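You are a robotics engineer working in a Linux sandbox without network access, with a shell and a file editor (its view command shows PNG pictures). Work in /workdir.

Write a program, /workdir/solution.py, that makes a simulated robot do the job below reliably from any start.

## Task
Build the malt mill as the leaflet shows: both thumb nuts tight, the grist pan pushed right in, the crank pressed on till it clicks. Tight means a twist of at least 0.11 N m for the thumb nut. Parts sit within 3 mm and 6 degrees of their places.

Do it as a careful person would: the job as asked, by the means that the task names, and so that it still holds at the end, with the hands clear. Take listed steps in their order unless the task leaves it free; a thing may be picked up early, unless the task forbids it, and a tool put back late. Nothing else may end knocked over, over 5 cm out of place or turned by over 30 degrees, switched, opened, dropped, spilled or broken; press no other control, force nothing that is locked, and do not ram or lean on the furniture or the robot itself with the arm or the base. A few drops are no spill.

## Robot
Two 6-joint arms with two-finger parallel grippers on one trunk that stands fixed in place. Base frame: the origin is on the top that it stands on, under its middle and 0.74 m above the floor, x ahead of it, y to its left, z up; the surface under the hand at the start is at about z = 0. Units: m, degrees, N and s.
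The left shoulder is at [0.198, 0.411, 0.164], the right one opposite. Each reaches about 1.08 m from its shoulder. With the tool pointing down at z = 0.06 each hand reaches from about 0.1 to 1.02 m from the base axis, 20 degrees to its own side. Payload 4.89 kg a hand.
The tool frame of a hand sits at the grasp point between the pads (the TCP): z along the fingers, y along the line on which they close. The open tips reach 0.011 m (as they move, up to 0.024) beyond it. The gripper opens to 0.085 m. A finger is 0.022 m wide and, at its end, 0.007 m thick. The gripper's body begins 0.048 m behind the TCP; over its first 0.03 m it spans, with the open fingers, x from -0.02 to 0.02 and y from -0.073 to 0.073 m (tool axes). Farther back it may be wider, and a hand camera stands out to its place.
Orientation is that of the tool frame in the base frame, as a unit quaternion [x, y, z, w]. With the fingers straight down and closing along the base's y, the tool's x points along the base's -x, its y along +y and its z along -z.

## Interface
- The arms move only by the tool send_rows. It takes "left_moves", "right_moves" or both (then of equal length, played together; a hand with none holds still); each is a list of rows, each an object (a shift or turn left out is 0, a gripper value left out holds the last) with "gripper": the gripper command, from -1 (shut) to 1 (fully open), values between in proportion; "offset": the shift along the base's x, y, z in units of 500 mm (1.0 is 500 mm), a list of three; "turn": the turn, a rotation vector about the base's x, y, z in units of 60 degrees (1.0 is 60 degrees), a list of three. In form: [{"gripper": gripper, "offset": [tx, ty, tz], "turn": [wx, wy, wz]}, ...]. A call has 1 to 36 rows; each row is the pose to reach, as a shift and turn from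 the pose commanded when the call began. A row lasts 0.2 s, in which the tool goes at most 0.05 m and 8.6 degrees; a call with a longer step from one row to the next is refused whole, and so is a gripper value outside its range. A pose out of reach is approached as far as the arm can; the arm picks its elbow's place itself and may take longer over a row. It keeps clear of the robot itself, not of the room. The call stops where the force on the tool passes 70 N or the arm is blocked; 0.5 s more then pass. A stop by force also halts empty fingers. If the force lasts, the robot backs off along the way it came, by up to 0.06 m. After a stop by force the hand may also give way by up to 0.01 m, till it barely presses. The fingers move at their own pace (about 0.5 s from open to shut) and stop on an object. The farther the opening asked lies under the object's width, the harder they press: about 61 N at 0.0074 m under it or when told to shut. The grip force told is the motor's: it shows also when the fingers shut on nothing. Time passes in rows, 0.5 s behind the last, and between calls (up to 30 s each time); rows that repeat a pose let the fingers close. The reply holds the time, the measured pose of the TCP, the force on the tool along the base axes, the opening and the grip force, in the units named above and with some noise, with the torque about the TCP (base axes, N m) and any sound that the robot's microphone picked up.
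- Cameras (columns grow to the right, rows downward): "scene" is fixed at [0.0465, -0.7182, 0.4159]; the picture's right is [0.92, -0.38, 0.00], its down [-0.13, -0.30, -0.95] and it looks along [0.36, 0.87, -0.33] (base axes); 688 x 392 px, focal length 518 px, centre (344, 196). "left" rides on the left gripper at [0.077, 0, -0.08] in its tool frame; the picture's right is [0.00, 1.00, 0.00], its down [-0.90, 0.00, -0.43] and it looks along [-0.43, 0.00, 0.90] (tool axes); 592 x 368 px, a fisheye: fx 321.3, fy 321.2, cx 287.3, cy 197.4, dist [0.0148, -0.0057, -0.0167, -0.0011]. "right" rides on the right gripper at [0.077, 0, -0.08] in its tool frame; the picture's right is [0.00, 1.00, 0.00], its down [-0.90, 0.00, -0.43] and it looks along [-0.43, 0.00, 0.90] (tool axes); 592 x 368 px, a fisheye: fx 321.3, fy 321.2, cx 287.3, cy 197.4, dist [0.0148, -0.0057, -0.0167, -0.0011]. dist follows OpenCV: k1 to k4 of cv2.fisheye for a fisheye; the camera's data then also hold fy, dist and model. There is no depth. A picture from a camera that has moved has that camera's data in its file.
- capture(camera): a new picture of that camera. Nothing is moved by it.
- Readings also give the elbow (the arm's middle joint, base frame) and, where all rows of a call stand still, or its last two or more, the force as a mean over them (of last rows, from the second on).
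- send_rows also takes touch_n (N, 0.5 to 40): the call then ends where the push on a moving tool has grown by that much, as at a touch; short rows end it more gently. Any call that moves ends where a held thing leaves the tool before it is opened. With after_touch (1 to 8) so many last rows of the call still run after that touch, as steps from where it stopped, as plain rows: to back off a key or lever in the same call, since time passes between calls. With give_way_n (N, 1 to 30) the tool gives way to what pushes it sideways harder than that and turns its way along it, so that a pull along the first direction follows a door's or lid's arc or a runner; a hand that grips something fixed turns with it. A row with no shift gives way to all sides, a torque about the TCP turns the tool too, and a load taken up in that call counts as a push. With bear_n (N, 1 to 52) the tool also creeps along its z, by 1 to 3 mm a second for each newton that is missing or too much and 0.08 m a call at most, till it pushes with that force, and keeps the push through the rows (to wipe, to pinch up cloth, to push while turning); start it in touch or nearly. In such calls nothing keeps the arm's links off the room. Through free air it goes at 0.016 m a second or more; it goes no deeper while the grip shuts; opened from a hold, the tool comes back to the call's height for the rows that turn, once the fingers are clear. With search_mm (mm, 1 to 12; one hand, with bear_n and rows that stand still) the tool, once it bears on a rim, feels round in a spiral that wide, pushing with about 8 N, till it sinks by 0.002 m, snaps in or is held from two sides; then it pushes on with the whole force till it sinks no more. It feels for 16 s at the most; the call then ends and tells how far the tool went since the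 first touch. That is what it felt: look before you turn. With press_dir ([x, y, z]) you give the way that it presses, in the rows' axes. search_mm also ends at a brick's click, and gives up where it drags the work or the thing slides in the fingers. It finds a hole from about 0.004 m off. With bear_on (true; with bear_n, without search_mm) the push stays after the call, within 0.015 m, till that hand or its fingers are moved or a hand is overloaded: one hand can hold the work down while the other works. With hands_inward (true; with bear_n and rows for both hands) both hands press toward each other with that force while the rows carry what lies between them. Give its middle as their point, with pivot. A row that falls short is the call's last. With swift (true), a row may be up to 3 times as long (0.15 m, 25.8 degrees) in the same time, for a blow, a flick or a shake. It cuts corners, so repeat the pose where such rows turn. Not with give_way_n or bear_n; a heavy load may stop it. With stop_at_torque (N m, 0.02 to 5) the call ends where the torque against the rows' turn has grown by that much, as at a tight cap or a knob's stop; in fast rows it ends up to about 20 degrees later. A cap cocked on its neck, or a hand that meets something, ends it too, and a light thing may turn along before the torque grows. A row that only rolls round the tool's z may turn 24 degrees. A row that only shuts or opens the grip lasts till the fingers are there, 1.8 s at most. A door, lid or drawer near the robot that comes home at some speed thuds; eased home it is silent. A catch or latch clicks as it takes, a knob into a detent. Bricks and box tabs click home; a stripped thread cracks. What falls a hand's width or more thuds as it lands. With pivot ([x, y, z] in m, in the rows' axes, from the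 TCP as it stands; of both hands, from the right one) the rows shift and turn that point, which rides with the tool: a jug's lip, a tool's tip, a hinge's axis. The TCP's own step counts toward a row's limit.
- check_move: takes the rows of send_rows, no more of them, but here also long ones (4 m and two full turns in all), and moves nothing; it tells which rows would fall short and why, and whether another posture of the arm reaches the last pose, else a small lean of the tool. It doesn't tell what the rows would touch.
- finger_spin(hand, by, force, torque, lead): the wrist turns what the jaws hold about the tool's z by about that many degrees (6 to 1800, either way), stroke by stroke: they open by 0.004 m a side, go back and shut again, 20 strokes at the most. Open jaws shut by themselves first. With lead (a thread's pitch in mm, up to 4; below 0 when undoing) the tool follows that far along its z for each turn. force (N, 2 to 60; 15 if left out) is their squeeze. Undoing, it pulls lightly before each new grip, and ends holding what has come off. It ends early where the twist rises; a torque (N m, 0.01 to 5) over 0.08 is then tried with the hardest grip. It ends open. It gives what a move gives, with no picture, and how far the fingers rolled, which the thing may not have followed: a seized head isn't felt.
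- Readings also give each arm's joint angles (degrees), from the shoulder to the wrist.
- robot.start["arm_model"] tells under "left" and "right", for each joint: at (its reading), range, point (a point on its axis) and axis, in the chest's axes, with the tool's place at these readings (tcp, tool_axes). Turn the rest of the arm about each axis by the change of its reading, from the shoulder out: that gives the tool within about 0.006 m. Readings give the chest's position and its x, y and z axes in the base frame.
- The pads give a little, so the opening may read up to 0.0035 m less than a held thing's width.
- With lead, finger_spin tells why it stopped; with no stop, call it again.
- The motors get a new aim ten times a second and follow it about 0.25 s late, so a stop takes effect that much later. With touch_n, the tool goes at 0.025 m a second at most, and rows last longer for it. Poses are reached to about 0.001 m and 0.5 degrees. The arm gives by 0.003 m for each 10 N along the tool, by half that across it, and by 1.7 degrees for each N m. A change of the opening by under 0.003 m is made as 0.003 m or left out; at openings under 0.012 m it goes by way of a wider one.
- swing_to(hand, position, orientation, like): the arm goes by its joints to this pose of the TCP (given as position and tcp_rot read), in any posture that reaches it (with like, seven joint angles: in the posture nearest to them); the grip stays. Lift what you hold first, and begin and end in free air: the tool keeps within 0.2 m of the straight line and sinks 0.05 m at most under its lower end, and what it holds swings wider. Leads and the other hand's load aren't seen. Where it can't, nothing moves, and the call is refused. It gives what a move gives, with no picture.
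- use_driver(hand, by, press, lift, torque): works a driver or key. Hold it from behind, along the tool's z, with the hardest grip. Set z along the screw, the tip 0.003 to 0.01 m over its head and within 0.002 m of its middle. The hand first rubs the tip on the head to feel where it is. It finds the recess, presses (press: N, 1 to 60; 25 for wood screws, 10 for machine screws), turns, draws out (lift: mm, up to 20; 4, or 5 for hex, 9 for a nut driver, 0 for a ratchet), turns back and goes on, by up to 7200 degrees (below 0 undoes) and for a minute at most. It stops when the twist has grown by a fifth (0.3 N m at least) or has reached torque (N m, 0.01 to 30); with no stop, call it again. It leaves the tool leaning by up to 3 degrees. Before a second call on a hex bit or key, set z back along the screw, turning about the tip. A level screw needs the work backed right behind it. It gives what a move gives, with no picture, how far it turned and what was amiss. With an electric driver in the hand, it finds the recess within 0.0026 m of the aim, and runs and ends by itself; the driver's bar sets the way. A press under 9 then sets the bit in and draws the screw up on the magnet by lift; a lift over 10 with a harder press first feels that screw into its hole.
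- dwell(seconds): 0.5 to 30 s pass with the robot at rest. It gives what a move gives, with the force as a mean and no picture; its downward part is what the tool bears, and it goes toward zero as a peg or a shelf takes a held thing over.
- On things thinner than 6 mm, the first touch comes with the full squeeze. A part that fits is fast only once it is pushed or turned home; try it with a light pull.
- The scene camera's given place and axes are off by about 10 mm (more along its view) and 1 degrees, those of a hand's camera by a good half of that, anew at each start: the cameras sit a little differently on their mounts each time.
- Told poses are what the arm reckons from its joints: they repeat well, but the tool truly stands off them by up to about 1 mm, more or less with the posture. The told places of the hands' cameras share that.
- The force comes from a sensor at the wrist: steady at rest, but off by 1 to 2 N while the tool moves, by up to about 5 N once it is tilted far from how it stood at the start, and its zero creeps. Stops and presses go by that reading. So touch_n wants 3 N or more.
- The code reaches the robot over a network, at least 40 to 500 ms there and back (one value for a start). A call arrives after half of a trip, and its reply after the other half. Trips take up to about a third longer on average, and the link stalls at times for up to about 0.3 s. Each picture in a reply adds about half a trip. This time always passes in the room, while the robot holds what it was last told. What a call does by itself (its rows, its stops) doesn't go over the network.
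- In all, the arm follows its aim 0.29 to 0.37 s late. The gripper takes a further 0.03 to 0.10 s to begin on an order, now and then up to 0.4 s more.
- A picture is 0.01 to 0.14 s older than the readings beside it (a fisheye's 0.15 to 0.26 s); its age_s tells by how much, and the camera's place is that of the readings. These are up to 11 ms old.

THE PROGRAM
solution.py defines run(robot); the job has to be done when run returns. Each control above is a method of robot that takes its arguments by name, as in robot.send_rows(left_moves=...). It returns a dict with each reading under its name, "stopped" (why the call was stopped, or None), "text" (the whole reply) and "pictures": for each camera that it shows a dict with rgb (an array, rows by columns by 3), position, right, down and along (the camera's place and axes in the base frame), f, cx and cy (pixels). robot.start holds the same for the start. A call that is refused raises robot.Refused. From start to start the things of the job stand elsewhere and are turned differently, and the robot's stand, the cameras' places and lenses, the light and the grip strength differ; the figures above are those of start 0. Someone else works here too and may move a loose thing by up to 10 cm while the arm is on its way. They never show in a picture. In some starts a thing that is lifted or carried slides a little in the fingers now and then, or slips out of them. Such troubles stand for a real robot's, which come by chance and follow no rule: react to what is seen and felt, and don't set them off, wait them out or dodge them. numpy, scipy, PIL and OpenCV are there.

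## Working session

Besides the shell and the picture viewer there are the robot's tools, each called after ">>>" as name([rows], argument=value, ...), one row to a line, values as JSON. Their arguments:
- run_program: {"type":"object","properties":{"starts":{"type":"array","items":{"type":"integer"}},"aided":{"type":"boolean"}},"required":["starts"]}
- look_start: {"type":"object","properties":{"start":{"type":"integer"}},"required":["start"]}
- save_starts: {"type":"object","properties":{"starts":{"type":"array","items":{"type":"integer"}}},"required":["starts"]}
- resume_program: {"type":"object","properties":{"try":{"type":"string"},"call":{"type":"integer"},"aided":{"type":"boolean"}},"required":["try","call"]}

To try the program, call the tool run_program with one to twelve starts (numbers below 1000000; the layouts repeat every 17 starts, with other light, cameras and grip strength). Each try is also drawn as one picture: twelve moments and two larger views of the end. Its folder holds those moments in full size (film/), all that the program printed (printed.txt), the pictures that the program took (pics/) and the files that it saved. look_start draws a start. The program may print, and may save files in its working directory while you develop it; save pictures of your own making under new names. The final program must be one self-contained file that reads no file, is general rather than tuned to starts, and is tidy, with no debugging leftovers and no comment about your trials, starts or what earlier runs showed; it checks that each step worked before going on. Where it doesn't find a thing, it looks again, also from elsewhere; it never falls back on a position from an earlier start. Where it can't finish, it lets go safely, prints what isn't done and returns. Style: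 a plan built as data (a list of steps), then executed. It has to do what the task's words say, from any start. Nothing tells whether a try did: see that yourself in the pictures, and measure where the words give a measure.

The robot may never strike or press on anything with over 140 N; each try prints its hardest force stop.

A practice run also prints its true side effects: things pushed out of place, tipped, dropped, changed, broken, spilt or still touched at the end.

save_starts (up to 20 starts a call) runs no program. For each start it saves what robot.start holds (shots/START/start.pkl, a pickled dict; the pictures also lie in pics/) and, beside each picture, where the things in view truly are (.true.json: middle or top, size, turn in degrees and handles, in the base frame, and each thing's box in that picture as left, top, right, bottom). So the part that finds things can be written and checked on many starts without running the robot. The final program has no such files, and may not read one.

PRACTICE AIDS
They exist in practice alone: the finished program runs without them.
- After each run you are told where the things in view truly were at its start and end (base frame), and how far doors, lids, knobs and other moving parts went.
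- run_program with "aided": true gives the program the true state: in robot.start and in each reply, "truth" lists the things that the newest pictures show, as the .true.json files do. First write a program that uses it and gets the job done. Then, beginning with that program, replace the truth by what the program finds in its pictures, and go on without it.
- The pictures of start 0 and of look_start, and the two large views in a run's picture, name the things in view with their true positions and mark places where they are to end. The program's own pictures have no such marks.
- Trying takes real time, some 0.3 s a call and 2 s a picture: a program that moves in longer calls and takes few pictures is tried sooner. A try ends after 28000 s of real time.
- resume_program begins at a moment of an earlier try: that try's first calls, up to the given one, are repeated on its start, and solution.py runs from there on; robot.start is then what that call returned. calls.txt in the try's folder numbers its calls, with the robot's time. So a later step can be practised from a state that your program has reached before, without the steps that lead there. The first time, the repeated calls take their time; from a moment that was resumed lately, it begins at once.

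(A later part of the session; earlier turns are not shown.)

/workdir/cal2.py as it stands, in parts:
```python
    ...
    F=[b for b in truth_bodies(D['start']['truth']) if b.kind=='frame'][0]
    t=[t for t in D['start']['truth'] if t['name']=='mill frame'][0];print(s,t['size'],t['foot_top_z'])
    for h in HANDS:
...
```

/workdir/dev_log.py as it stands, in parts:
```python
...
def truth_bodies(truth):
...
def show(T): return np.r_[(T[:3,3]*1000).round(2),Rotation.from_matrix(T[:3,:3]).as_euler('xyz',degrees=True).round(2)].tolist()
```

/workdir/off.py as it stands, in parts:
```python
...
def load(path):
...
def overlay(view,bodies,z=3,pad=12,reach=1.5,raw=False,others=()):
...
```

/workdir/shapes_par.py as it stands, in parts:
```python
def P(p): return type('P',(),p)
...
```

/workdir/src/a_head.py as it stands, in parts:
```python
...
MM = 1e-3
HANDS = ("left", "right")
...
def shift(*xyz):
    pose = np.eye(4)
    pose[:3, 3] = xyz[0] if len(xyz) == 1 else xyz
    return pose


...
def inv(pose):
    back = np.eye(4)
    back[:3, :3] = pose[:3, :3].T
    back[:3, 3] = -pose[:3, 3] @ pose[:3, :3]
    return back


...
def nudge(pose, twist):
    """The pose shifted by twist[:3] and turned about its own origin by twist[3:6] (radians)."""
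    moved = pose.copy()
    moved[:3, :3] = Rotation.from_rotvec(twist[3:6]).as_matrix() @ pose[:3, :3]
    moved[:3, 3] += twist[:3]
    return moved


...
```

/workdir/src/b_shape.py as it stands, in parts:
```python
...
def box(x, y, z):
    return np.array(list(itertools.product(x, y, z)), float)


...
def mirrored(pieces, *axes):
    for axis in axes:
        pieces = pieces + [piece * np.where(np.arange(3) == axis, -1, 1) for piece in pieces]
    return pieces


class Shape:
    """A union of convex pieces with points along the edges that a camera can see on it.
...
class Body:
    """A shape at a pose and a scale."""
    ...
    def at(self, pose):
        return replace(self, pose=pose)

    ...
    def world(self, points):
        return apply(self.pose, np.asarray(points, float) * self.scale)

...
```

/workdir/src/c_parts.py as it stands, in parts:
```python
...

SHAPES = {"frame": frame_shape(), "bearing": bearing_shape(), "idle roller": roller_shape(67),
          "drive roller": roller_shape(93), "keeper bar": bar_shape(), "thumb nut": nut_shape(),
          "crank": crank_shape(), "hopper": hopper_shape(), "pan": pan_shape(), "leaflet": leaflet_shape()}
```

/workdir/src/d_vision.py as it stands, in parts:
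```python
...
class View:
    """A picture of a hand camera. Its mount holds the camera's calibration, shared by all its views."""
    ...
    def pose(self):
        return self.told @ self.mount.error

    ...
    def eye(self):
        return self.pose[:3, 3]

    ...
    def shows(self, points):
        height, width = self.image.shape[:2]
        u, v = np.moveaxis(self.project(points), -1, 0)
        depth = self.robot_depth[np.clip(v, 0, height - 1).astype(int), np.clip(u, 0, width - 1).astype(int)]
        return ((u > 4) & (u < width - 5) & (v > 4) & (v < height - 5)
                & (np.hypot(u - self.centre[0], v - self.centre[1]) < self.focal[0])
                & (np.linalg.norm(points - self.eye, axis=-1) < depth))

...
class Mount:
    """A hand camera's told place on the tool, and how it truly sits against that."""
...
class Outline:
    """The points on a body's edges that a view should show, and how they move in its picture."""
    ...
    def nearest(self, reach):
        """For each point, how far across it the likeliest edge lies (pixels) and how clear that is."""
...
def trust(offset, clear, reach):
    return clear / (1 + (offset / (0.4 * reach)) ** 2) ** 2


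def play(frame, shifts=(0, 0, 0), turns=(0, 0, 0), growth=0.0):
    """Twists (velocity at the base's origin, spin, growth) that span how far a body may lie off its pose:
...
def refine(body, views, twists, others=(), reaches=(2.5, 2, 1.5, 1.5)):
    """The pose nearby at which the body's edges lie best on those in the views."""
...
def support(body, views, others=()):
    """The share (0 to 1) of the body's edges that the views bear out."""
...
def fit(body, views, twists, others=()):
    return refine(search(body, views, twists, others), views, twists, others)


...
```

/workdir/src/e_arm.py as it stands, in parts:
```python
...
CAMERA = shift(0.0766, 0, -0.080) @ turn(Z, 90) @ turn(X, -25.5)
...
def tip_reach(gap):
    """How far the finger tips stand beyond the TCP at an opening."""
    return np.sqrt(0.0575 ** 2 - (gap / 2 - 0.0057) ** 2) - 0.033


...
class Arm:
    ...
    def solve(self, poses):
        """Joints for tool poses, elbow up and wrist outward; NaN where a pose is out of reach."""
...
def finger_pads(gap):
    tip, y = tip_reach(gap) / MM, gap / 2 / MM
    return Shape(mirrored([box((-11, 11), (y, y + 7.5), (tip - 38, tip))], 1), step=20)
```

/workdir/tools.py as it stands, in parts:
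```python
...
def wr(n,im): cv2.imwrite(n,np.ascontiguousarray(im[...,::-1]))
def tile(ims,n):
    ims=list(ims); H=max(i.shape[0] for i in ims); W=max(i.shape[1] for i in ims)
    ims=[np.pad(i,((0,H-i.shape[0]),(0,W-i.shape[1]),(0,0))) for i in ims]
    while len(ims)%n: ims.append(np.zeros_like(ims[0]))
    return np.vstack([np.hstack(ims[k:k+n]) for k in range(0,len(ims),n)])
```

View /workdir/v/a.png

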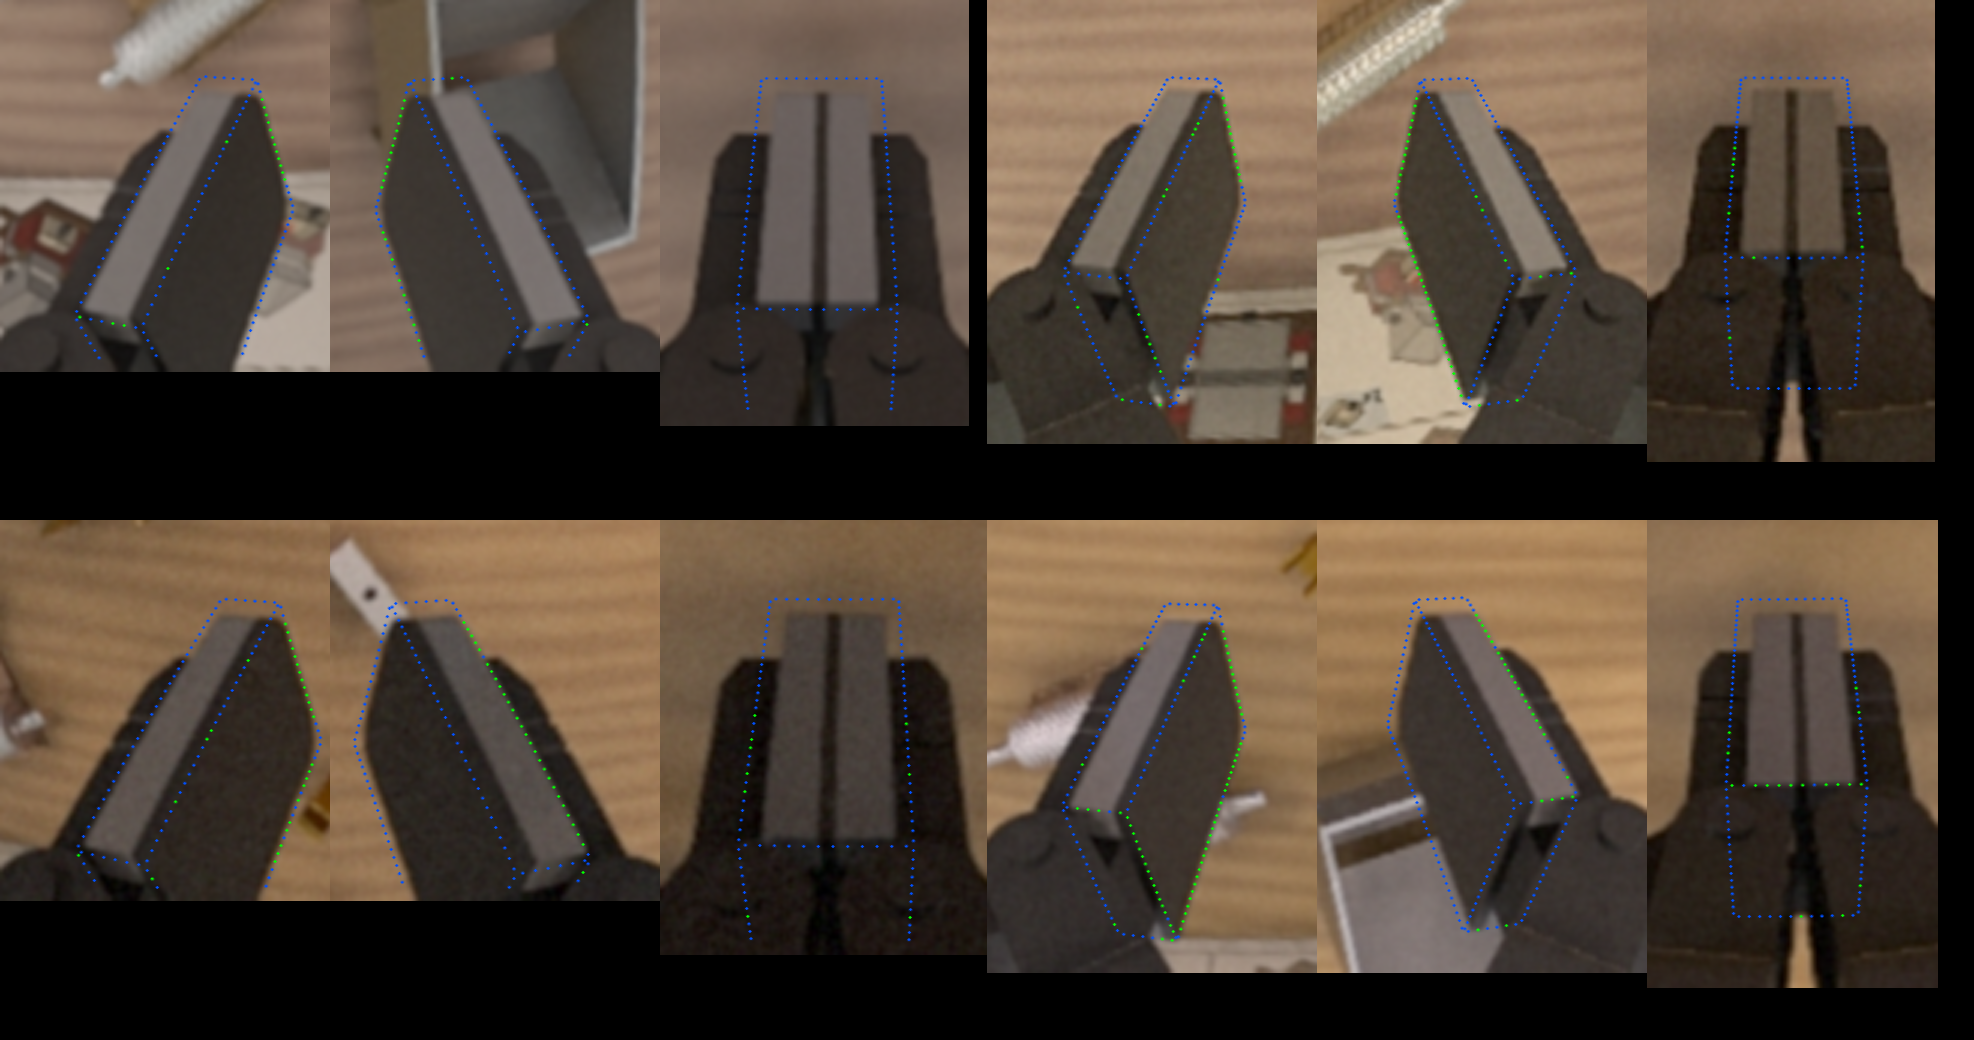

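```bash
cd /workdir && cat shapes_par.py f2.py f1.py; python3 -c "
import pickle
L=pickle.load(open('runs/003_start4/log.pkl','rb'))
print(type(L)); print([(e['tag'],e['cam'][0]) for e in L])"
```

```text
def P(p): return type('P',(),p)
def frame(p):
    g=P(p)
    pc=[box((-g.bx,g.bx),(-g.by,g.by),(0,g.bz)), box((-g.sx,g.sx),(g.sy0,g.sy1),(g.bz,g.sz))]
    side=[box((g.ci,g.co),(-g.cy,g.cy),(g.bz,g.pf)),box((g.ci,g.pi),(-g.cy,g.cy),(g.pf,g.wz)),box((g.po,g.co),(-g.cy,g.cy),(g.pf,g.wz2)),
          box((g.pi,g.po),(-g.p0,g.p0),(g.pf,g.mz)),lathe(2,[(g.mz,g.sr),(g.st-g.sh,g.sr),(g.st,g.sr2)],(g.sc,0),16)]
    side+=mirrored([box((g.pi,g.po),(g.p1,g.cy),(g.pf,g.ez))],1)
    rail=[box((-g.ci,g.ci),(g.r0,g.r2),(g.rb,g.rf)),box((-g.ci,g.ci),(g.r1,g.r2),(g.rf,g.rt))]
    return pc+mirrored(side,0)+mirrored(rail,1),[]
def bearing(p):
    g=P(p)
    return [box((-g.x,g.x),(-g.y,g.y),(0,g.f))]+mirrored([prism(0,[(g.s,g.f),(g.y,g.f),(g.y,g.h),(g.c,g.h),(g.s,g.ch)],(-g.x,g.x))],1),[]
def bar(p):
    g=P(p)
    return [box((-g.x,g.x),(-g.y,g.y),(g.b,g.h))]+mirrored([box((-g.lx,g.lx),(g.l0,g.l1),(0,g.b))],1),[(circle(2,g.h,g.r,sides=12),Z)]
def nut(p):
    g=P(p)
    return [lathe(2,[(0,g.r),(g.h,g.r)])],[(circle(2,g.h,g.hr,sides=12),Z)]
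def roller(p):
    g=P(p)
    return [lathe(0,[(-g.d,g.r),(g.d,g.r)]),lathe(0,[(-g.c,g.cr),(g.c,g.cr)],sides=16),lathe(0,[(-g.e0,g.sr),(g.e1,g.sr)],sides=16)],[]
def crank(p):
    g=P(p)
    return [lathe(0,[(0,g.r),(g.h,g.r)]),box((g.a0,g.a1),(-g.w,g.w),(-g.al,0)),lathe(0,[(g.a1,g.g0),(g.a1+g.gc,g.gr),(g.e-g.gc2,g.gr),(g.e,g.g1)],(0,-g.L))],[(circle(0,0,g.hr,sides=12),-X)]
def hopper(p):
    g=P(p)
    side=[prism(0,[(-g.b,g.z1),(g.b,g.z1),(g.y,g.h),(-g.y,g.h)],(g.xi,g.x))]
    ends=[prism(0,[(g.t,g.z2),(g.t+g.th,g.z2),(g.y,g.h),(g.y-g.th,g.h)],(-g.xi,g.xi)),box((-g.kx,g.kx),(g.k0,g.k1),(0,g.kz))]
    return mirrored(side,0)+mirrored(ends,1),[]
def pan(p):
    g=P(p)
    pc=[box((-g.x,g.x),(-g.y,g.y),(0,g.f)),box((-g.kx,g.kx),(-g.ke,-g.y),(g.k0,g.k1))]
    return pc+mirrored([box((g.xi,g.x),(-g.y+g.c,g.y-g.c),(g.f,g.h))],0)+mirrored([box((-g.x+g.c,g.x-g.c),(g.yi,g.y),(g.f,g.h))],1),[]
exec(open('fitshape.py').read());exec(open('shapes_par.py').read())
L=pickle.load(open('runs/003_start4/log.pkl','rb'))
M={'left':Mount(),'right':Mount()}
V=[View(l['pic'],M[l['cam']]) for l in L]
par,pose,M['right'].error=pickle.load(open('f1.pkl','rb'))
for k in 'bz sz pf wz mz ez st rb rf rt'.split():par[k]+=4.4
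par.update(sy1=61,wz2=par['wz'],sh=1.5,sr2=2.2)
it=dict(pose=pose@shift(0,0,-.0045),scale=1.02,views=V[:11])
sh=joint(frame,par,[k for k in par if k not in('bz',)],[it],[M['right']],step=3,zoom=True)
print(show(it['pose']),show(M['right'].error),M['right'].zoom)
FR=Body(sh,it['pose'],1.02); out={'frame':par}
ims=[]
def do(name,make,par,pose,vs,fixed=(),mounts=(),dofs=(0,1,5),first=(14,10,8,6,5,4,3),showv=(0,1)):
    it=dict(pose=pose,scale=1.02,views=[V[i] for i in vs],dofs=dofs)
    joint(make,par,[],[it],mounts,reaches=first,step=1.5)
    sh=joint(make,par,[k for k in par if k not in fixed],[it],mounts,step=1.5,reaches=(6,5,4,4,3,3,2,2,2,1.5))
    print(name,show(it['pose'])); out[name]=par
    for i in showv: ims.append(overlay(V[vs[i]],[Body(sh,it['pose'],1.02)],390))
z0=it['pose'][2,3]
do('nut',nut,dict(r=10.5,h=16.5,hr=3),shift(.321,-.15,z0),[15,16,0,1,2,7],dofs=(0,1),showv=(0,))
do('drive',roller,dict(d=44,r=14.5,c=47,cr=7,e0=67,e1=93,sr=4),shift(.414,-.233,.011)@turn(Z,-91),[17,18,19],dofs=(0,1,2,5))
do('idle',roller,dict(d=44,r=14.5,c=47,cr=7,e0=67,e1=67,sr=4),shift(.484,-.234,.011)@turn(Z,-91),[17,18,19],dofs=(0,1,2,5),showv=(1,),fixed=('e0',))
do('crank',crank,dict(r=10.5,h=21,a0=15,a1=21,w=7,al=76,g0=7,gc=4,gr=10,e=73,gc2=4,g1=7,L=66,hr=4.2),shift(.276,-.33,.001)@turn(Z,-106)@shift(-.037,-.0335,0)@turn(X,90),[11,12,13,14],dofs=(0,1,2,5),showv=(0,1,2,3))
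# left camera
it=dict(pose=shift(.531,.145,z0)@turn(Z,-125),scale=1.02,views=V[32:37],dofs=(0,1,5))
hp=dict(b=34,z1=33,y=64,h=102,xi=42.5,x=44.5,t=6,z2=33,th=2.5,kx=44,k0=33,k1=35,kz=33)
do('hopper',hopper,hp,it['pose'],[32,33,34,35,36],mounts=[M['left']],fixed=('h',),showv=(0,1,3,4))
print(show(M['left'].error))
do('pan',pan,dict(x=43.5,y=53.5,f=2,kx=8,ke=75,k0=14,k1=30,xi=41,yi=51,c=4,h=41),shift(.368,.436,z0)@turn(Z,-94)@shift(0,.011,0),[29,30,31],fixed=('c',))
do('bar',bar,dict(x=8,y=27,b=12,h=20,lx=8,l0=10.5,l1=19.5,r=3.6),shift(.333,.266,z0)@turn(Z,-91),[25,26,27,28],showv=(1,3))
do('bearing',bearing,dict(x=8,y=9.7,f=13,s=5,h=33,c=7.5,ch=28),shift(.246,.218,z0)@turn(Z,114),[20,21,22,23,24],showv=(0,1,2,3))
wr('v/a.png',tile(ims,5))
pickle.dump((out,M['left'].error,M['right'].error),open('f2.pkl','wb'))
exec(open('fitshape.py').read())
L=pickle.load(open('runs/003_start4/log.pkl','rb'))
M={'left':Mount(),'right':Mount()}
V=[View(l['pic'],M[l['cam']]) for l in L]
def frame(p):
    g=type('P',(),p)
    pc=[box((-g.bx,g.bx),(-g.by,g.by),(0,g.bz)), box((-g.sx,g.sx),(g.sy0,g.sy1),(g.bz,g.sz))]
    side=[box((g.ci,g.co),(-g.cy,g.cy),(g.bz,g.pf)),box((g.ci,g.pi),(-g.cy,g.cy),(g.pf,g.wz)),box((g.po,g.co),(-g.cy,g.cy),(g.pf,g.wz)),
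          box((g.pi,g.po),(-g.p0,g.p0),(g.pf,g.mz)),lathe(2,[(g.mz,g.sr),(g.st-1,g.sr),(g.st,g.sr-.7)],(g.sc,0),16)]
    side+=mirrored([box((g.pi,g.po),(g.p1,g.cy),(g.pf,g.ez))],1)
    rail=[box((-g.ci,g.ci),(g.r0,g.r2),(g.rb,g.rf)),box((-g.ci,g.ci),(g.r1,g.r2),(g.rf,g.rt))]
    return pc+mirrored(side,0)+mirrored(rail,1),[]
par=dict(bx=77.5,by=73,bz=12,sx=45,sy0=52,sy1=58,sz=40,ci=46.5,co=67,cy=49,pf=76,pi=48.5,po=65,wz=85,p0=4.5,p1=24.5,mz=85,ez=86,sr=3,st=127,sc=57,r0=28,r1=36,r2=41.5,rb=68,rf=78,rt=86)
it=dict(pose=shift(.356,.003,-.01)@turn(Z,-88),scale=1.02,views=V[:11])
joint(frame,par,[],[it],[M['right']],reaches=(14,10,8,6,5,4,3),step=3)
sh=joint(frame,par,[k for k in par if k not in('bz',)],[it],[M['right']],step=3)
print(show(it['pose']),show(M['right'].error))
wr('v/a.png',tile([overlay(V[i],[Body(sh,it['pose'],it['scale'])],780) for i in(0,7,8,10)],2))
pickle.dump((par,it['pose'],M['right'].error),open('f1.pkl','wb'))
<class 'list'>
[('frame', 'r'), ('frame', 'r'), ('frame', 'r'), ('frame', 'r'), ('frame', 'r'), ('frame', 'r'), ('frame', 'r'), ('frame', 'r'), ('frametop', 'r'), ('frametop', 'r'), ('frameside', 'r'), ('crank', 'r'), ('crank', 'r'), ('crank', 'r'), ('crank', 'r'), ('nut', 'r'), ('nut', 'r'), ('roller', 'r'), ('roller', 'r'), ('roller', 'r'), ('bearing', 'l'), ('bearing', 'l'), ('bearing', 'l'), ('bearing', 'l'), ('bearing', 'l'), ('bar', 'l'), ('bar', 'l'), ('bar', 'l'), ('bar', 'l'), ('pan', 'l'), ('pan', 'l'), ('pan', 'l'), ('hopper', 'l'), ('hopper', 'l'), ('hopper', 'l'), ('hopper', 'l'), ('hopper', 'l')]
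```

```bash
cd /workdir && cat > fitshape.py <<'E'
from off import *
exec(open('/workdir/shapes_par.py').read())
def joint(make,par,free,items,mounts=(),reaches=(3,3,2,2,1.5,1.5),step=2.0,dofs=(0,1,2,5),wpar=0.3):
    """items: list of dict(pose,scale,views)"""
    for reach in reaches:
        dV=[];shs={}
        def mk_(it):
            key=it.get('extra',None)
            if key not in shs:
                ex={} if key is None else dict(extra=key)
                pc,mk=make({**par,**ex}); sh=Shape(pc,mk,step);dV=[]
                for k in free:
                    p2={**par,**ex};p2[k]+=0.01; pc2,mk2=make(p2)
                    dV.append((np.vstack(list(pc2)+[o for o,_ in mk2])*MM-sh.corners)/0.01)
                shs[key]=sh,dV
            return shs[key]
        n=len(free)+7*len(items)+6*len(mounts); H=np.zeros((n,n));g=np.zeros(n);rs=[];ws=[]
        for i,it in enumerate(items):
            sh,dV=mk_(it);b=it['body']=Body(sh,it['pose'],it['scale'])
            for v in it['views']:
                e=Outline(b,v,it.get('others',()))
                if not len(e.index): continue
                o,c=e.nearest(reach); w=trust(o,c,reach)*e.weight
                pull=np.einsum('ikj,ij->ik',e.slope,e.across)
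                def motion(org): l=e.points-org;return np.c_[pull,np.cross(l,pull),(l*pull).sum(1)]
                J=np.zeros((len(o),n)); ia,ib=sh.ends[0][e.index],sh.ends[1][e.index]; s=sh.share[e.index]
                for k,d in enumerate(dV):
                    J[:,k]=np.einsum('ij,ij->i',(d[ia]*(1-s)+d[ib]*s)@b.pose[:3,:3].T*b.scale,pull)
                m=motion(b.pose[:3,3]); k0=len(free)+7*i
                for d in it.get('dofs',dofs): J[:,k0+d]=m[:,d]
                for j,mo in enumerate(mounts):
                    if v.mount is mo:
                        m=motion(v.pose[:3,3]);R=v.pose[:3,:3];k0=len(free)+7*len(items)+6*j
                        J[:,k0:k0+3]=-m[:,:3]@R;J[:,k0+3:k0+6]=-m[:,3:6]@R
                H+=J.T@(J*w[:,None]);g+=J.T@(w*o);rs.append(o);ws.append(w)
        H+=np.diag([wpar]*len(free)+([1e3]*3+[10]*3+[10])*len(items)+([1e3]*3+[10]*3)*len(mounts))
        x=np.linalg.solve(H,g)
        for k,f in enumerate(free):par[f]+=x[k]
        for i,it in enumerate(items):
            t=x[len(free)+7*i:][:7];it['pose']=nudge(it['pose'],t);it['scale']*=1+t[6]
        for j,mo in enumerate(mounts):
            t=x[len(free)+7*len(items)+6*j:][:6];mo.error=mo.error@nudge(np.eye(4),t)
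        r=np.concatenate(rs);w=np.concatenate(ws)
    sd=np.sqrt(np.diag(np.linalg.inv(H)))
    print('rms %.3f support %.2f'%(np.sqrt((w*r*r).sum()/w.sum()),w.mean()),{k:(round(float(par[k]),2) if sd[i]<.5 else '%.1f?'%par[k]) for i,k in enumerate(free)})
E
cat > f3.py <<'E'
exec(open('fitshape.py').read())
out,_,_=pickle.load(open('f2.pkl','rb'));par=out['frame'];M=pickle.load(open('mounts006.pkl','rb'))
items=[];mounts=[];pads=[]
for k in 'bz sz pf wz wz2 mz ez st rb rf rt'.split():par[k]+=1.1
for s in (4,22,9,27,32,7):
    D,rig,V=load(f'runs/006_start{s}/log.pkl')
    F=[b for b in truth_bodies(D['start']['truth']) if b.kind=='frame'][0]
    for h in HANDS:
        vs=[v for v in V if v.hand==h and (v.tag=='frame' or v.tag=='survey' and v.shows(F.world(F.shape.points)).mean()>.9)];m=rig.mounts[h];m.error=M[s,h]
        b=refine(F.at(F.pose@shift(0,0,.0011)),vs,play(F.pose,(2,2,2),(0,0,1),.02),reaches=(3,3,2,2))
        items.append(dict(pose=b.pose@shift(0,0,-.0011),scale=b.scale,views=vs,dofs=(0,1,2,5,6),name=(s,h),truth=F));mounts.append(m)
        for v in (vs[0],vs[-1],[v for v in V if v.hand==h and v.tag=='shut'][0]):
            import copy;v=copy.copy(v);v.blockers=[];v.robot_depth=v.robot_depth*0+9;v.robot_depth[:]=9
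            pads.append(dict(pose=v.tool,scale=1,views=[v],dofs=(),extra=v.e['state'][h+'_finger_gap'],name=(s,h)))
    del D,V
joint(frame,par,[k for k in par if k not in('bx',)],items,mounts,step=3.5,reaches=(2,2,1.5,1.5))
for it,m in zip(items,mounts): print(it['name'],show(it['pose']),round(it['scale'],4),'| truth z',round(it['truth'].pose[2,3]*1e3),round(it['truth'].scale,4),show(m.error))
def pad(p):
    g=P(p);y=g.extra/2/MM;t=tip_reach(g.extra)/MM if g.extra>.01 else tip_reach(0)/MM+g.d;y+=g.dy*(g.extra>.01)
    return mirrored([box((-g.x,g.x),(y+g.y0,y+g.y1),(t+g.z0,t+g.z1))],1),[]
pp=dict(x=11,y0=.7,y1=6.8,z0=-37.5,z1=-2.3,d=0,dy=0)
joint(pad,pp,list(pp),pads,step=1.2,reaches=(4,3,3,2,2,1.5,1.5))
for k in range(0,len(pads),3):
    T=[]
    for it in pads[k:k+3]:
        v=it['views'][0];b=refine(it['body'],[v],play(v.tool,(3,3,3)));T.append((np.round((inv(v.tool)@b.pose)[:3,3]*1e3,2).tolist(),round(float(support(b,[v])),2)))
    print(pads[k]['name'],T)
wr('v/a.png',tile([overlay(it['views'][0],[it['body']],z=3,pad=25)[:,:330] for it in pads[::3]+pads[2::3]],6))
pickle.dump((par,pp,{it['name']:(it['pose'],it['scale'],m.error) for it,m in zip(items,mounts)}),open('f3.pkl','wb'))
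E
time python3 f3.py
```

```text
rms 0.270 support 0.37 {'by': 72.58, 'bz': 15.06, 'sx': 46.37, 'sy0': 54.8, 'sy1': 63.97, 'sz': 33.98, 'ci': 46.83, 'co': 67.97, 'cy': 48.42, 'pf': 76.56, 'pi': 49.37, 'po': 65.47, 'wz': 83.59, 'p0': 5.06, 'p1': 25.11, 'mz': 86.8, 'ez': 86.82, 'sr': 2.8, 'st': 125.92, 'sc': 57.39, 'r0': 30.21, 'r1': 37.06, 'r2': 42.68, 'rb': 68.69, 'rf': 79.84, 'rt': 86.4, 'wz2': 83.83, 'sh': 1.7, 'sr2': 1.95}
(4, 'left') [355.42, 3.22, -7.2, 0.0, 0.0, -87.64] 1.0173 | truth z -10 1.0194 [-1.69, -0.68, -1.42, 0.47, 0.2, 0.21]
(4, 'right') [355.28, 2.93, -7.22, 0.0, 0.0, -87.74] 1.0172 | truth z -10 1.0194 [2.73, -0.76, -1.67, -0.55, -0.13, 0.42]
(22, 'left') [222.8, 113.6, -5.96, 0.0, 0.0, 12.87] 0.9927 | truth z -8 1.0 [1.82, -6.11, 3.47, -0.03, 0.4, 0.02]
(22, 'right') [222.9, 113.23, -5.86, 0.0, 0.0, 12.77] 0.9928 | truth z -8 1.0 [-0.25, 1.11, -18.18, 0.26, 0.17, -0.08]
(9, 'left') [263.27, -157.98, 1.27, 0.0, 0.0, -86.01] 1.0048 | truth z -1 1.0065 [1.95, 0.88, -3.3, -0.26, -0.05, 1.03]
(9, 'right') [263.17, -158.1, 1.0, 0.0, 0.0, -86.05] 1.0035 | truth z -1 1.0065 [2.75, -3.83, -6.85, 0.12, 0.68, 0.16]
(27, 'left') [205.2, 108.52, -2.76, 0.0, 0.0, -24.86] 1.0198 | truth z -5 1.0194 [2.98, 8.71, 0.07, -0.57, 0.04, -0.01]
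(27, 'right') [205.06, 108.25, -2.56, 0.0, 0.0, -24.91] 1.0168 | truth z -5 1.0194 [2.31, -0.93, 6.71, 0.24, -0.39, 0.88]
(32, 'left') [350.33, 31.04, -3.65, 0.0, 0.0, -86.2] 1.0077 | truth z -7 1.0129 [-2.91, 7.53, -7.48, 0.1, 0.14, 0.07]
(32, 'right') [350.19, 31.09, -4.01, 0.0, 0.0, -86.23] 1.0086 | truth z -7 1.0129 [-6.99, -1.6, -3.09, -0.05, 0.1, -0.55]
(7, 'left') [92.58, -141.08, -5.39, 0.0, 0.0, 91.06] 0.9686 | truth z -7 0.9677 [3.11, -2.92, 10.8, 0.41, 0.7, 0.09]
(7, 'right') [92.78, -141.25, -4.58, 0.0, 0.0, 91.09] 0.9691 | truth z -7 0.9677 [-1.77, 0.43, -11.27, -0.6, 0.3, 0.38]
rms 0.399 support 0.17 {'x': 12.09, 'y0': 0.7, 'y1': 5.96, 'z0': -38.04, 'z1': -4.17, 'd': -1.0, 'dy': 0.0}
(4, 'left') [([0.12, -0.22, -0.4], 0.46), ([0.1, -0.2, -0.28], 0.48), ([-1.15, 0.02, 1.81], 0.35)]
(4, 'right') [([-0.17, -0.13, -0.35], 0.42), ([-0.22, -0.13, -0.38], 0.46), ([-1.18, -0.26, 0.96], 0.33)]
(22, 'left') [([0.43, -0.04, -0.28], 0.5), ([0.45, -0.01, -0.34], 0.46), ([-3.22, 0.05, 3.72], 0.39)]
(22, 'right') [([0.32, -0.13, -0.65], 0.41), ([0.31, -0.13, -0.63], 0.42), ([-0.98, -0.23, 1.84], 0.43)]
(9, 'left') [([-0.06, 0.14, -0.19], 0.44), ([-0.05, 0.14, -0.18], 0.45), ([-2.29, -0.0, 2.01], 0.37)]
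(9, 'right') [([0.02, 0.27, -0.31], 0.46), ([-0.04, 0.27, -0.22], 0.42), ([-2.05, 0.06, 2.37], 0.24)]
(27, 'left') [([0.33, -0.11, 0.39], 0.41), ([0.36, -0.12, 0.4], 0.37), ([-1.37, -0.3, 1.47], 0.36)]
(27, 'right') [([0.01, 0.03, -0.45], 0.51), ([-0.0, 0.02, -0.44], 0.5), ([-2.92, 0.02, 3.16], 0.33)]
(32, 'left') [([-0.22, -0.02, -0.34], 0.49), ([-0.2, -0.04, -0.44], 0.47), ([-1.45, 0.11, 1.77], 0.35)]
(32, 'right') [([-0.23, 0.02, -0.55], 0.53), ([-0.19, 0.06, -0.59], 0.51), ([-1.26, 0.23, 1.12], 0.36)]
(7, 'left') [([0.66, 0.24, -0.42], 0.5), ([0.66, 0.23, -0.34], 0.46), ([-0.91, -0.03, 1.87], 0.35)]
(7, 'right') [([0.63, 0.43, 0.27], 0.44), ([0.6, 0.46, 0.25], 0.47), ([-0.99, 0.28, 1.14], 0.21)]/workdir/f3.py:13: RuntimeWarning: invalid value encountered in multiply
  import copy;v=copy.copy(v);v.blockers=[];v.robot_depth=v.robot_depth*0+9;v.robot_depth[:]=9

real	0m18.695s
user	0m30.441s
sys	0m1.305s
```

View /workdir/v/a.png

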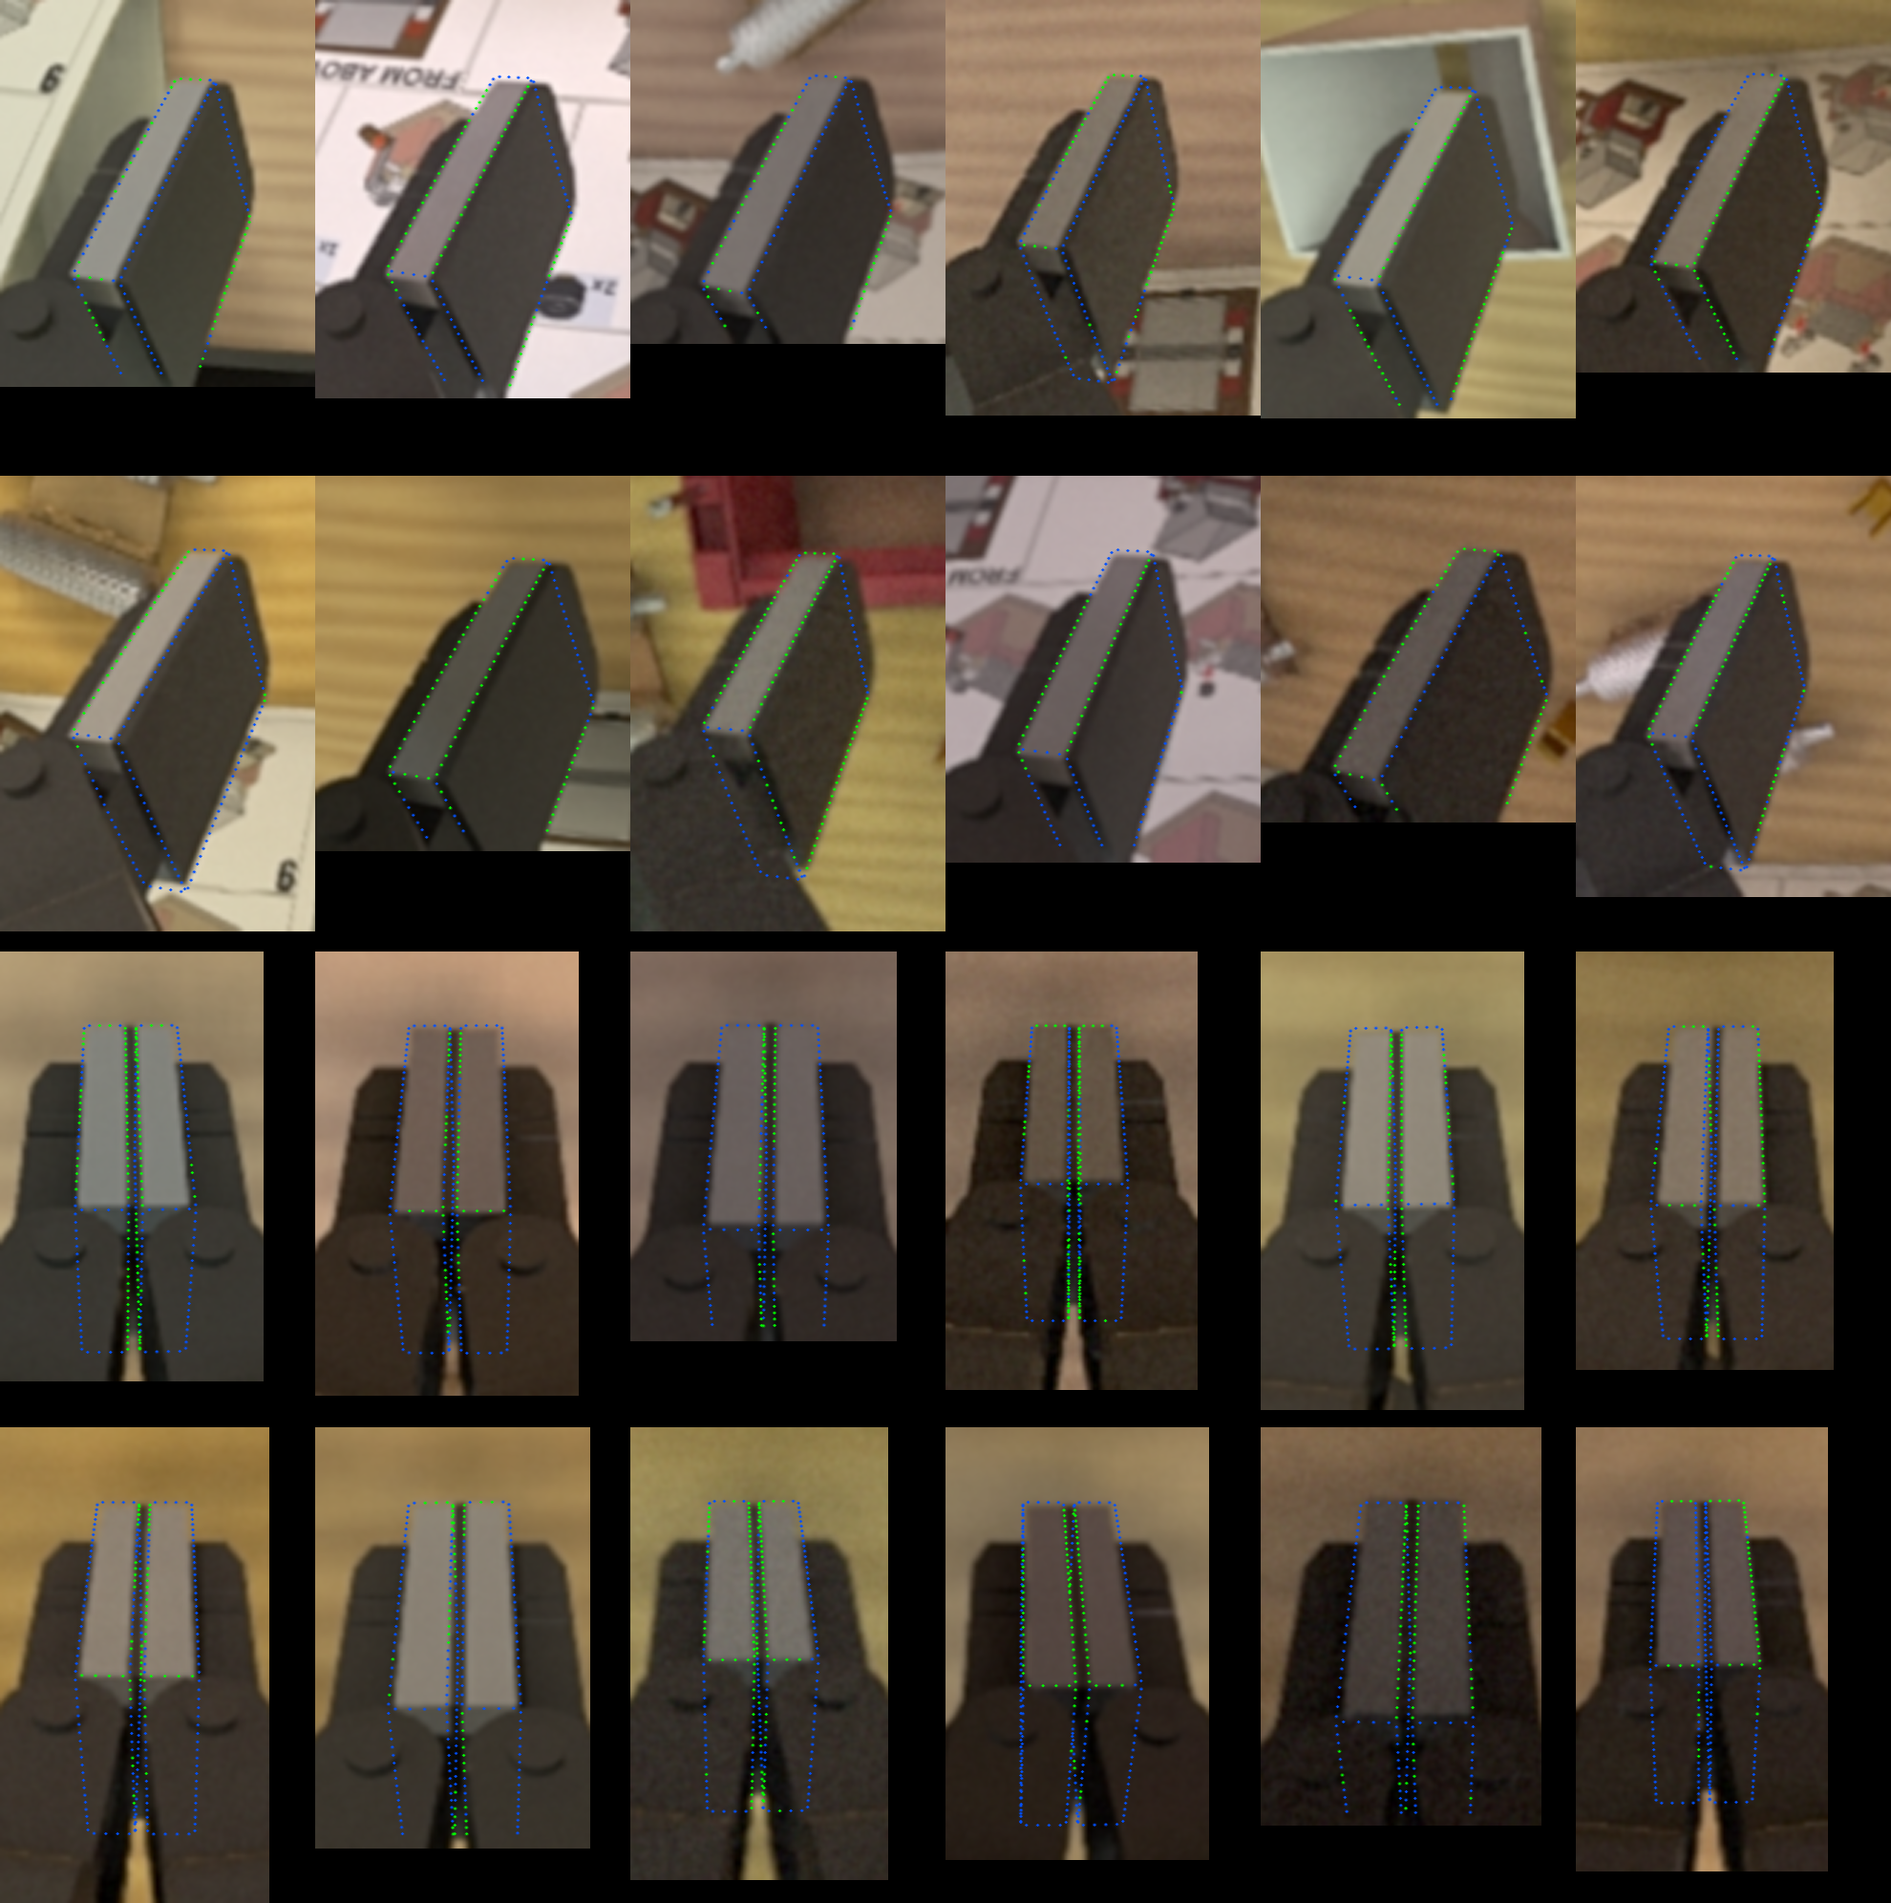

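```bash
cd /workdir && cat > f4.py <<'E'
exec(open('fitshape.py').read())
L=pickle.load(open('runs/003_start4/log.pkl','rb'))
out,_,_=pickle.load(open('f2.pkl','rb'));_,_,R=pickle.load(open('f3.pkl','rb'))
M={h:Mount(CAMERA.copy(),R[4,h][2]) for h in HANDS};S=1.0173;z0=-.0098
V=[View(l['pic'],M[l['cam']]) for l in L]
for v in V: v.blockers=[(Body(finger_pads(.085),v.tool),1e-3)]
D,rig,V6=load('runs/006_start4/log.pkl')
for h in HANDS: rig.mounts[h].error=M[h].error
TB=truth_bodies(D['start']['truth']);ims=[]
def do(name,make,kind,near,vs,fixed=(),dofs=(0,1,5),showv=(0,1),dz=0):
    b=min([b for b in TB if b.kind==kind],key=lambda b:np.linalg.norm(b.pose[:2,3]-near));b=replace(b,scale=S)
    if 2 not in dofs:b.pose[2,3]=z0
    views=[V[i] for i in vs]
    b=fit(b,views,play(shift(b.middle),(3,3,2*(2 in dofs)),(0,0,3)))
    it=dict(pose=b.pose,scale=S,views=views,dofs=dofs);par=out[name]
    joint(make,par,[k for k in par if k not in fixed],[it],step=1.5,reaches=(4,3,3,2,2,2,1.5))
    print('  ',name,show(it['pose']))
    for i in showv: ims.append(overlay(views[i],[it['body']],390))
do('nut',nut,'thumb nut',(.321,-.15),[15,16,0,1,2,7],dofs=(0,1),showv=(0,1))
do('drive',roller,'drive roller',(0,0),[17,18,19],dofs=(0,1,2,5))
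do('idle',roller,'idle roller',(0,0),[17,18,19],dofs=(0,1,2,5),showv=(1,),fixed=('e0',))
do('crank',crank,'crank',(0,0),[11,12,13,14],dofs=(0,1,2,5),showv=(0,1,2,3))
do('hopper',hopper,'hopper',(0,0),[32,33,34,35,36],showv=(0,1,3))
do('pan',pan,'pan',(0,0),[29,30,31],fixed=('c',))
do('bar',bar,'keeper bar',(.333,.266),[25,26,27,28],showv=(1,3))
do('bearing',bearing,'bearing',(.246,.218),[20,21,22,23,24],showv=(0,1,2,3))
wr('v/a.png',tile(ims,5))
for t in D['start']['truth']: print(t['name'],(np.array(t['size'])*1e3/S).round(1),t['foot_top_z'])
E
time python3 f4.py
```

```text
rms 0.258 support 0.43 {'r': 10.33, 'h': 15.57, 'hr': 2.79}
   nut [320.4, -151.35, -9.8, 0.0, 0.0, -17.75]
rms 0.325 support 0.25 {'d': 43.61, 'r': 14.53, 'c': 48.21, 'cr': 6.64, 'e0': 66.96, 'e1': 92.55, 'sr': 3.92}
   drive [414.4, -233.08, 11.41, 0.0, 0.0, -91.22]
rms 0.265 support 0.33 {'d': 43.73, 'r': 14.53, 'c': 48.3, 'cr': 6.92, 'e1': 66.17, 'sr': 4.21}
   idle [483.44, -234.42, 10.76, 0.0, 0.0, 88.96]
rms 0.305 support 0.33 {'r': 10.68, 'h': 20.24, 'a0': 14.64, 'a1': 19.74, 'w': 6.33, 'al': 73.63, 'g0': 7.2, 'gc': 4.03, 'gr': 10.24, 'e': 72.6, 'gc2': 4.51, 'g1': 7.66, 'L': 66.1, 'hr': '0.1?'}
   crank [253.95, -285.29, 1.24, 90.0, 0.0, -106.24]
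rms 0.241 support 0.44 {'b': 35.22, 'z1': 29.42, 'y': 64.08, 'h': 101.73, 'xi': 41.94, 'x': 44.76, 't': 7.96, 'z2': 31.92, 'th': 3.62, 'kx': 41.77, 'k0': 35.33, 'k1': 35.35, 'kz': 32.76}
   hopper [530.64, 144.92, -9.8, 0.0, 0.0, -125.04]
rms 0.291 support 0.34 {'x': 43.28, 'y': 53.15, 'f': 5.36, 'kx': 6.69, 'ke': 74.85, 'k0': 13.95, 'k1': 32.99, 'xi': 41.1, 'yi': 50.79, 'h': 40.82}
   pan [379.6, 434.76, -9.8, 0.0, 0.0, -93.63]
rms 0.257 support 0.46 {'x': 7.79, 'y': 27.04, 'b': 10.78, 'h': 20.06, 'lx': 7.78, 'l0': 10.54, 'l1': 19.7, 'r': 3.64}
   bar [333.26, 266.03, -9.8, 0.0, 0.0, -90.75]
rms 0.257 support 0.32 {'x': 7.69, 'y': 9.67, 'f': 11.43, 's': 5.34, 'h': 32.85, 'c': 7.56, 'ch': 28.37}
   bearing [245.96, 217.48, -9.8, 0.0, 0.0, 114.04]
mill frame [155.3 145.5 128.8] [-0.01, 0.121]
bronze bearing [15.7 19.7 33.4] [-0.01, 0.024]
bronze bearing [15.7 19.7 33.4] [-0.01, 0.024]
bronze bearing [15.7 19.7 33.4] [-0.01, 0.024]
drive roller [ 29.5  29.5 160.2] [-0.005, 0.027]
idle roller [ 29.5  29.5 134.7] [-0.005, 0.027]
keeper bar [15.7 54.1 20.6] [-0.01, 0.011]
keeper bar [15.7 54.1 20.6] [-0.01, 0.011]
malt hopper [ 89.5 128.8 102.2] [-0.01, 0.094]
grist pan [ 87.5 129.8  41.3] [-0.01, 0.032]
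thumb nut [21.6 21.6 16.7] [-0.01, 0.007]
thumb nut [21.6 21.6 16.7] [-0.01, 0.007]
mill crank [87.5 21.6 72.7] [-0.01, 0.012]
leaflet [441.4 202.5 279.2] [-0.01, 0.274]
roller cradle [ 77.7 107.1  10.8] [-0.01, 0.001]
real	0m6.464s
user	0m10.553s
sys	0m0.646s
```

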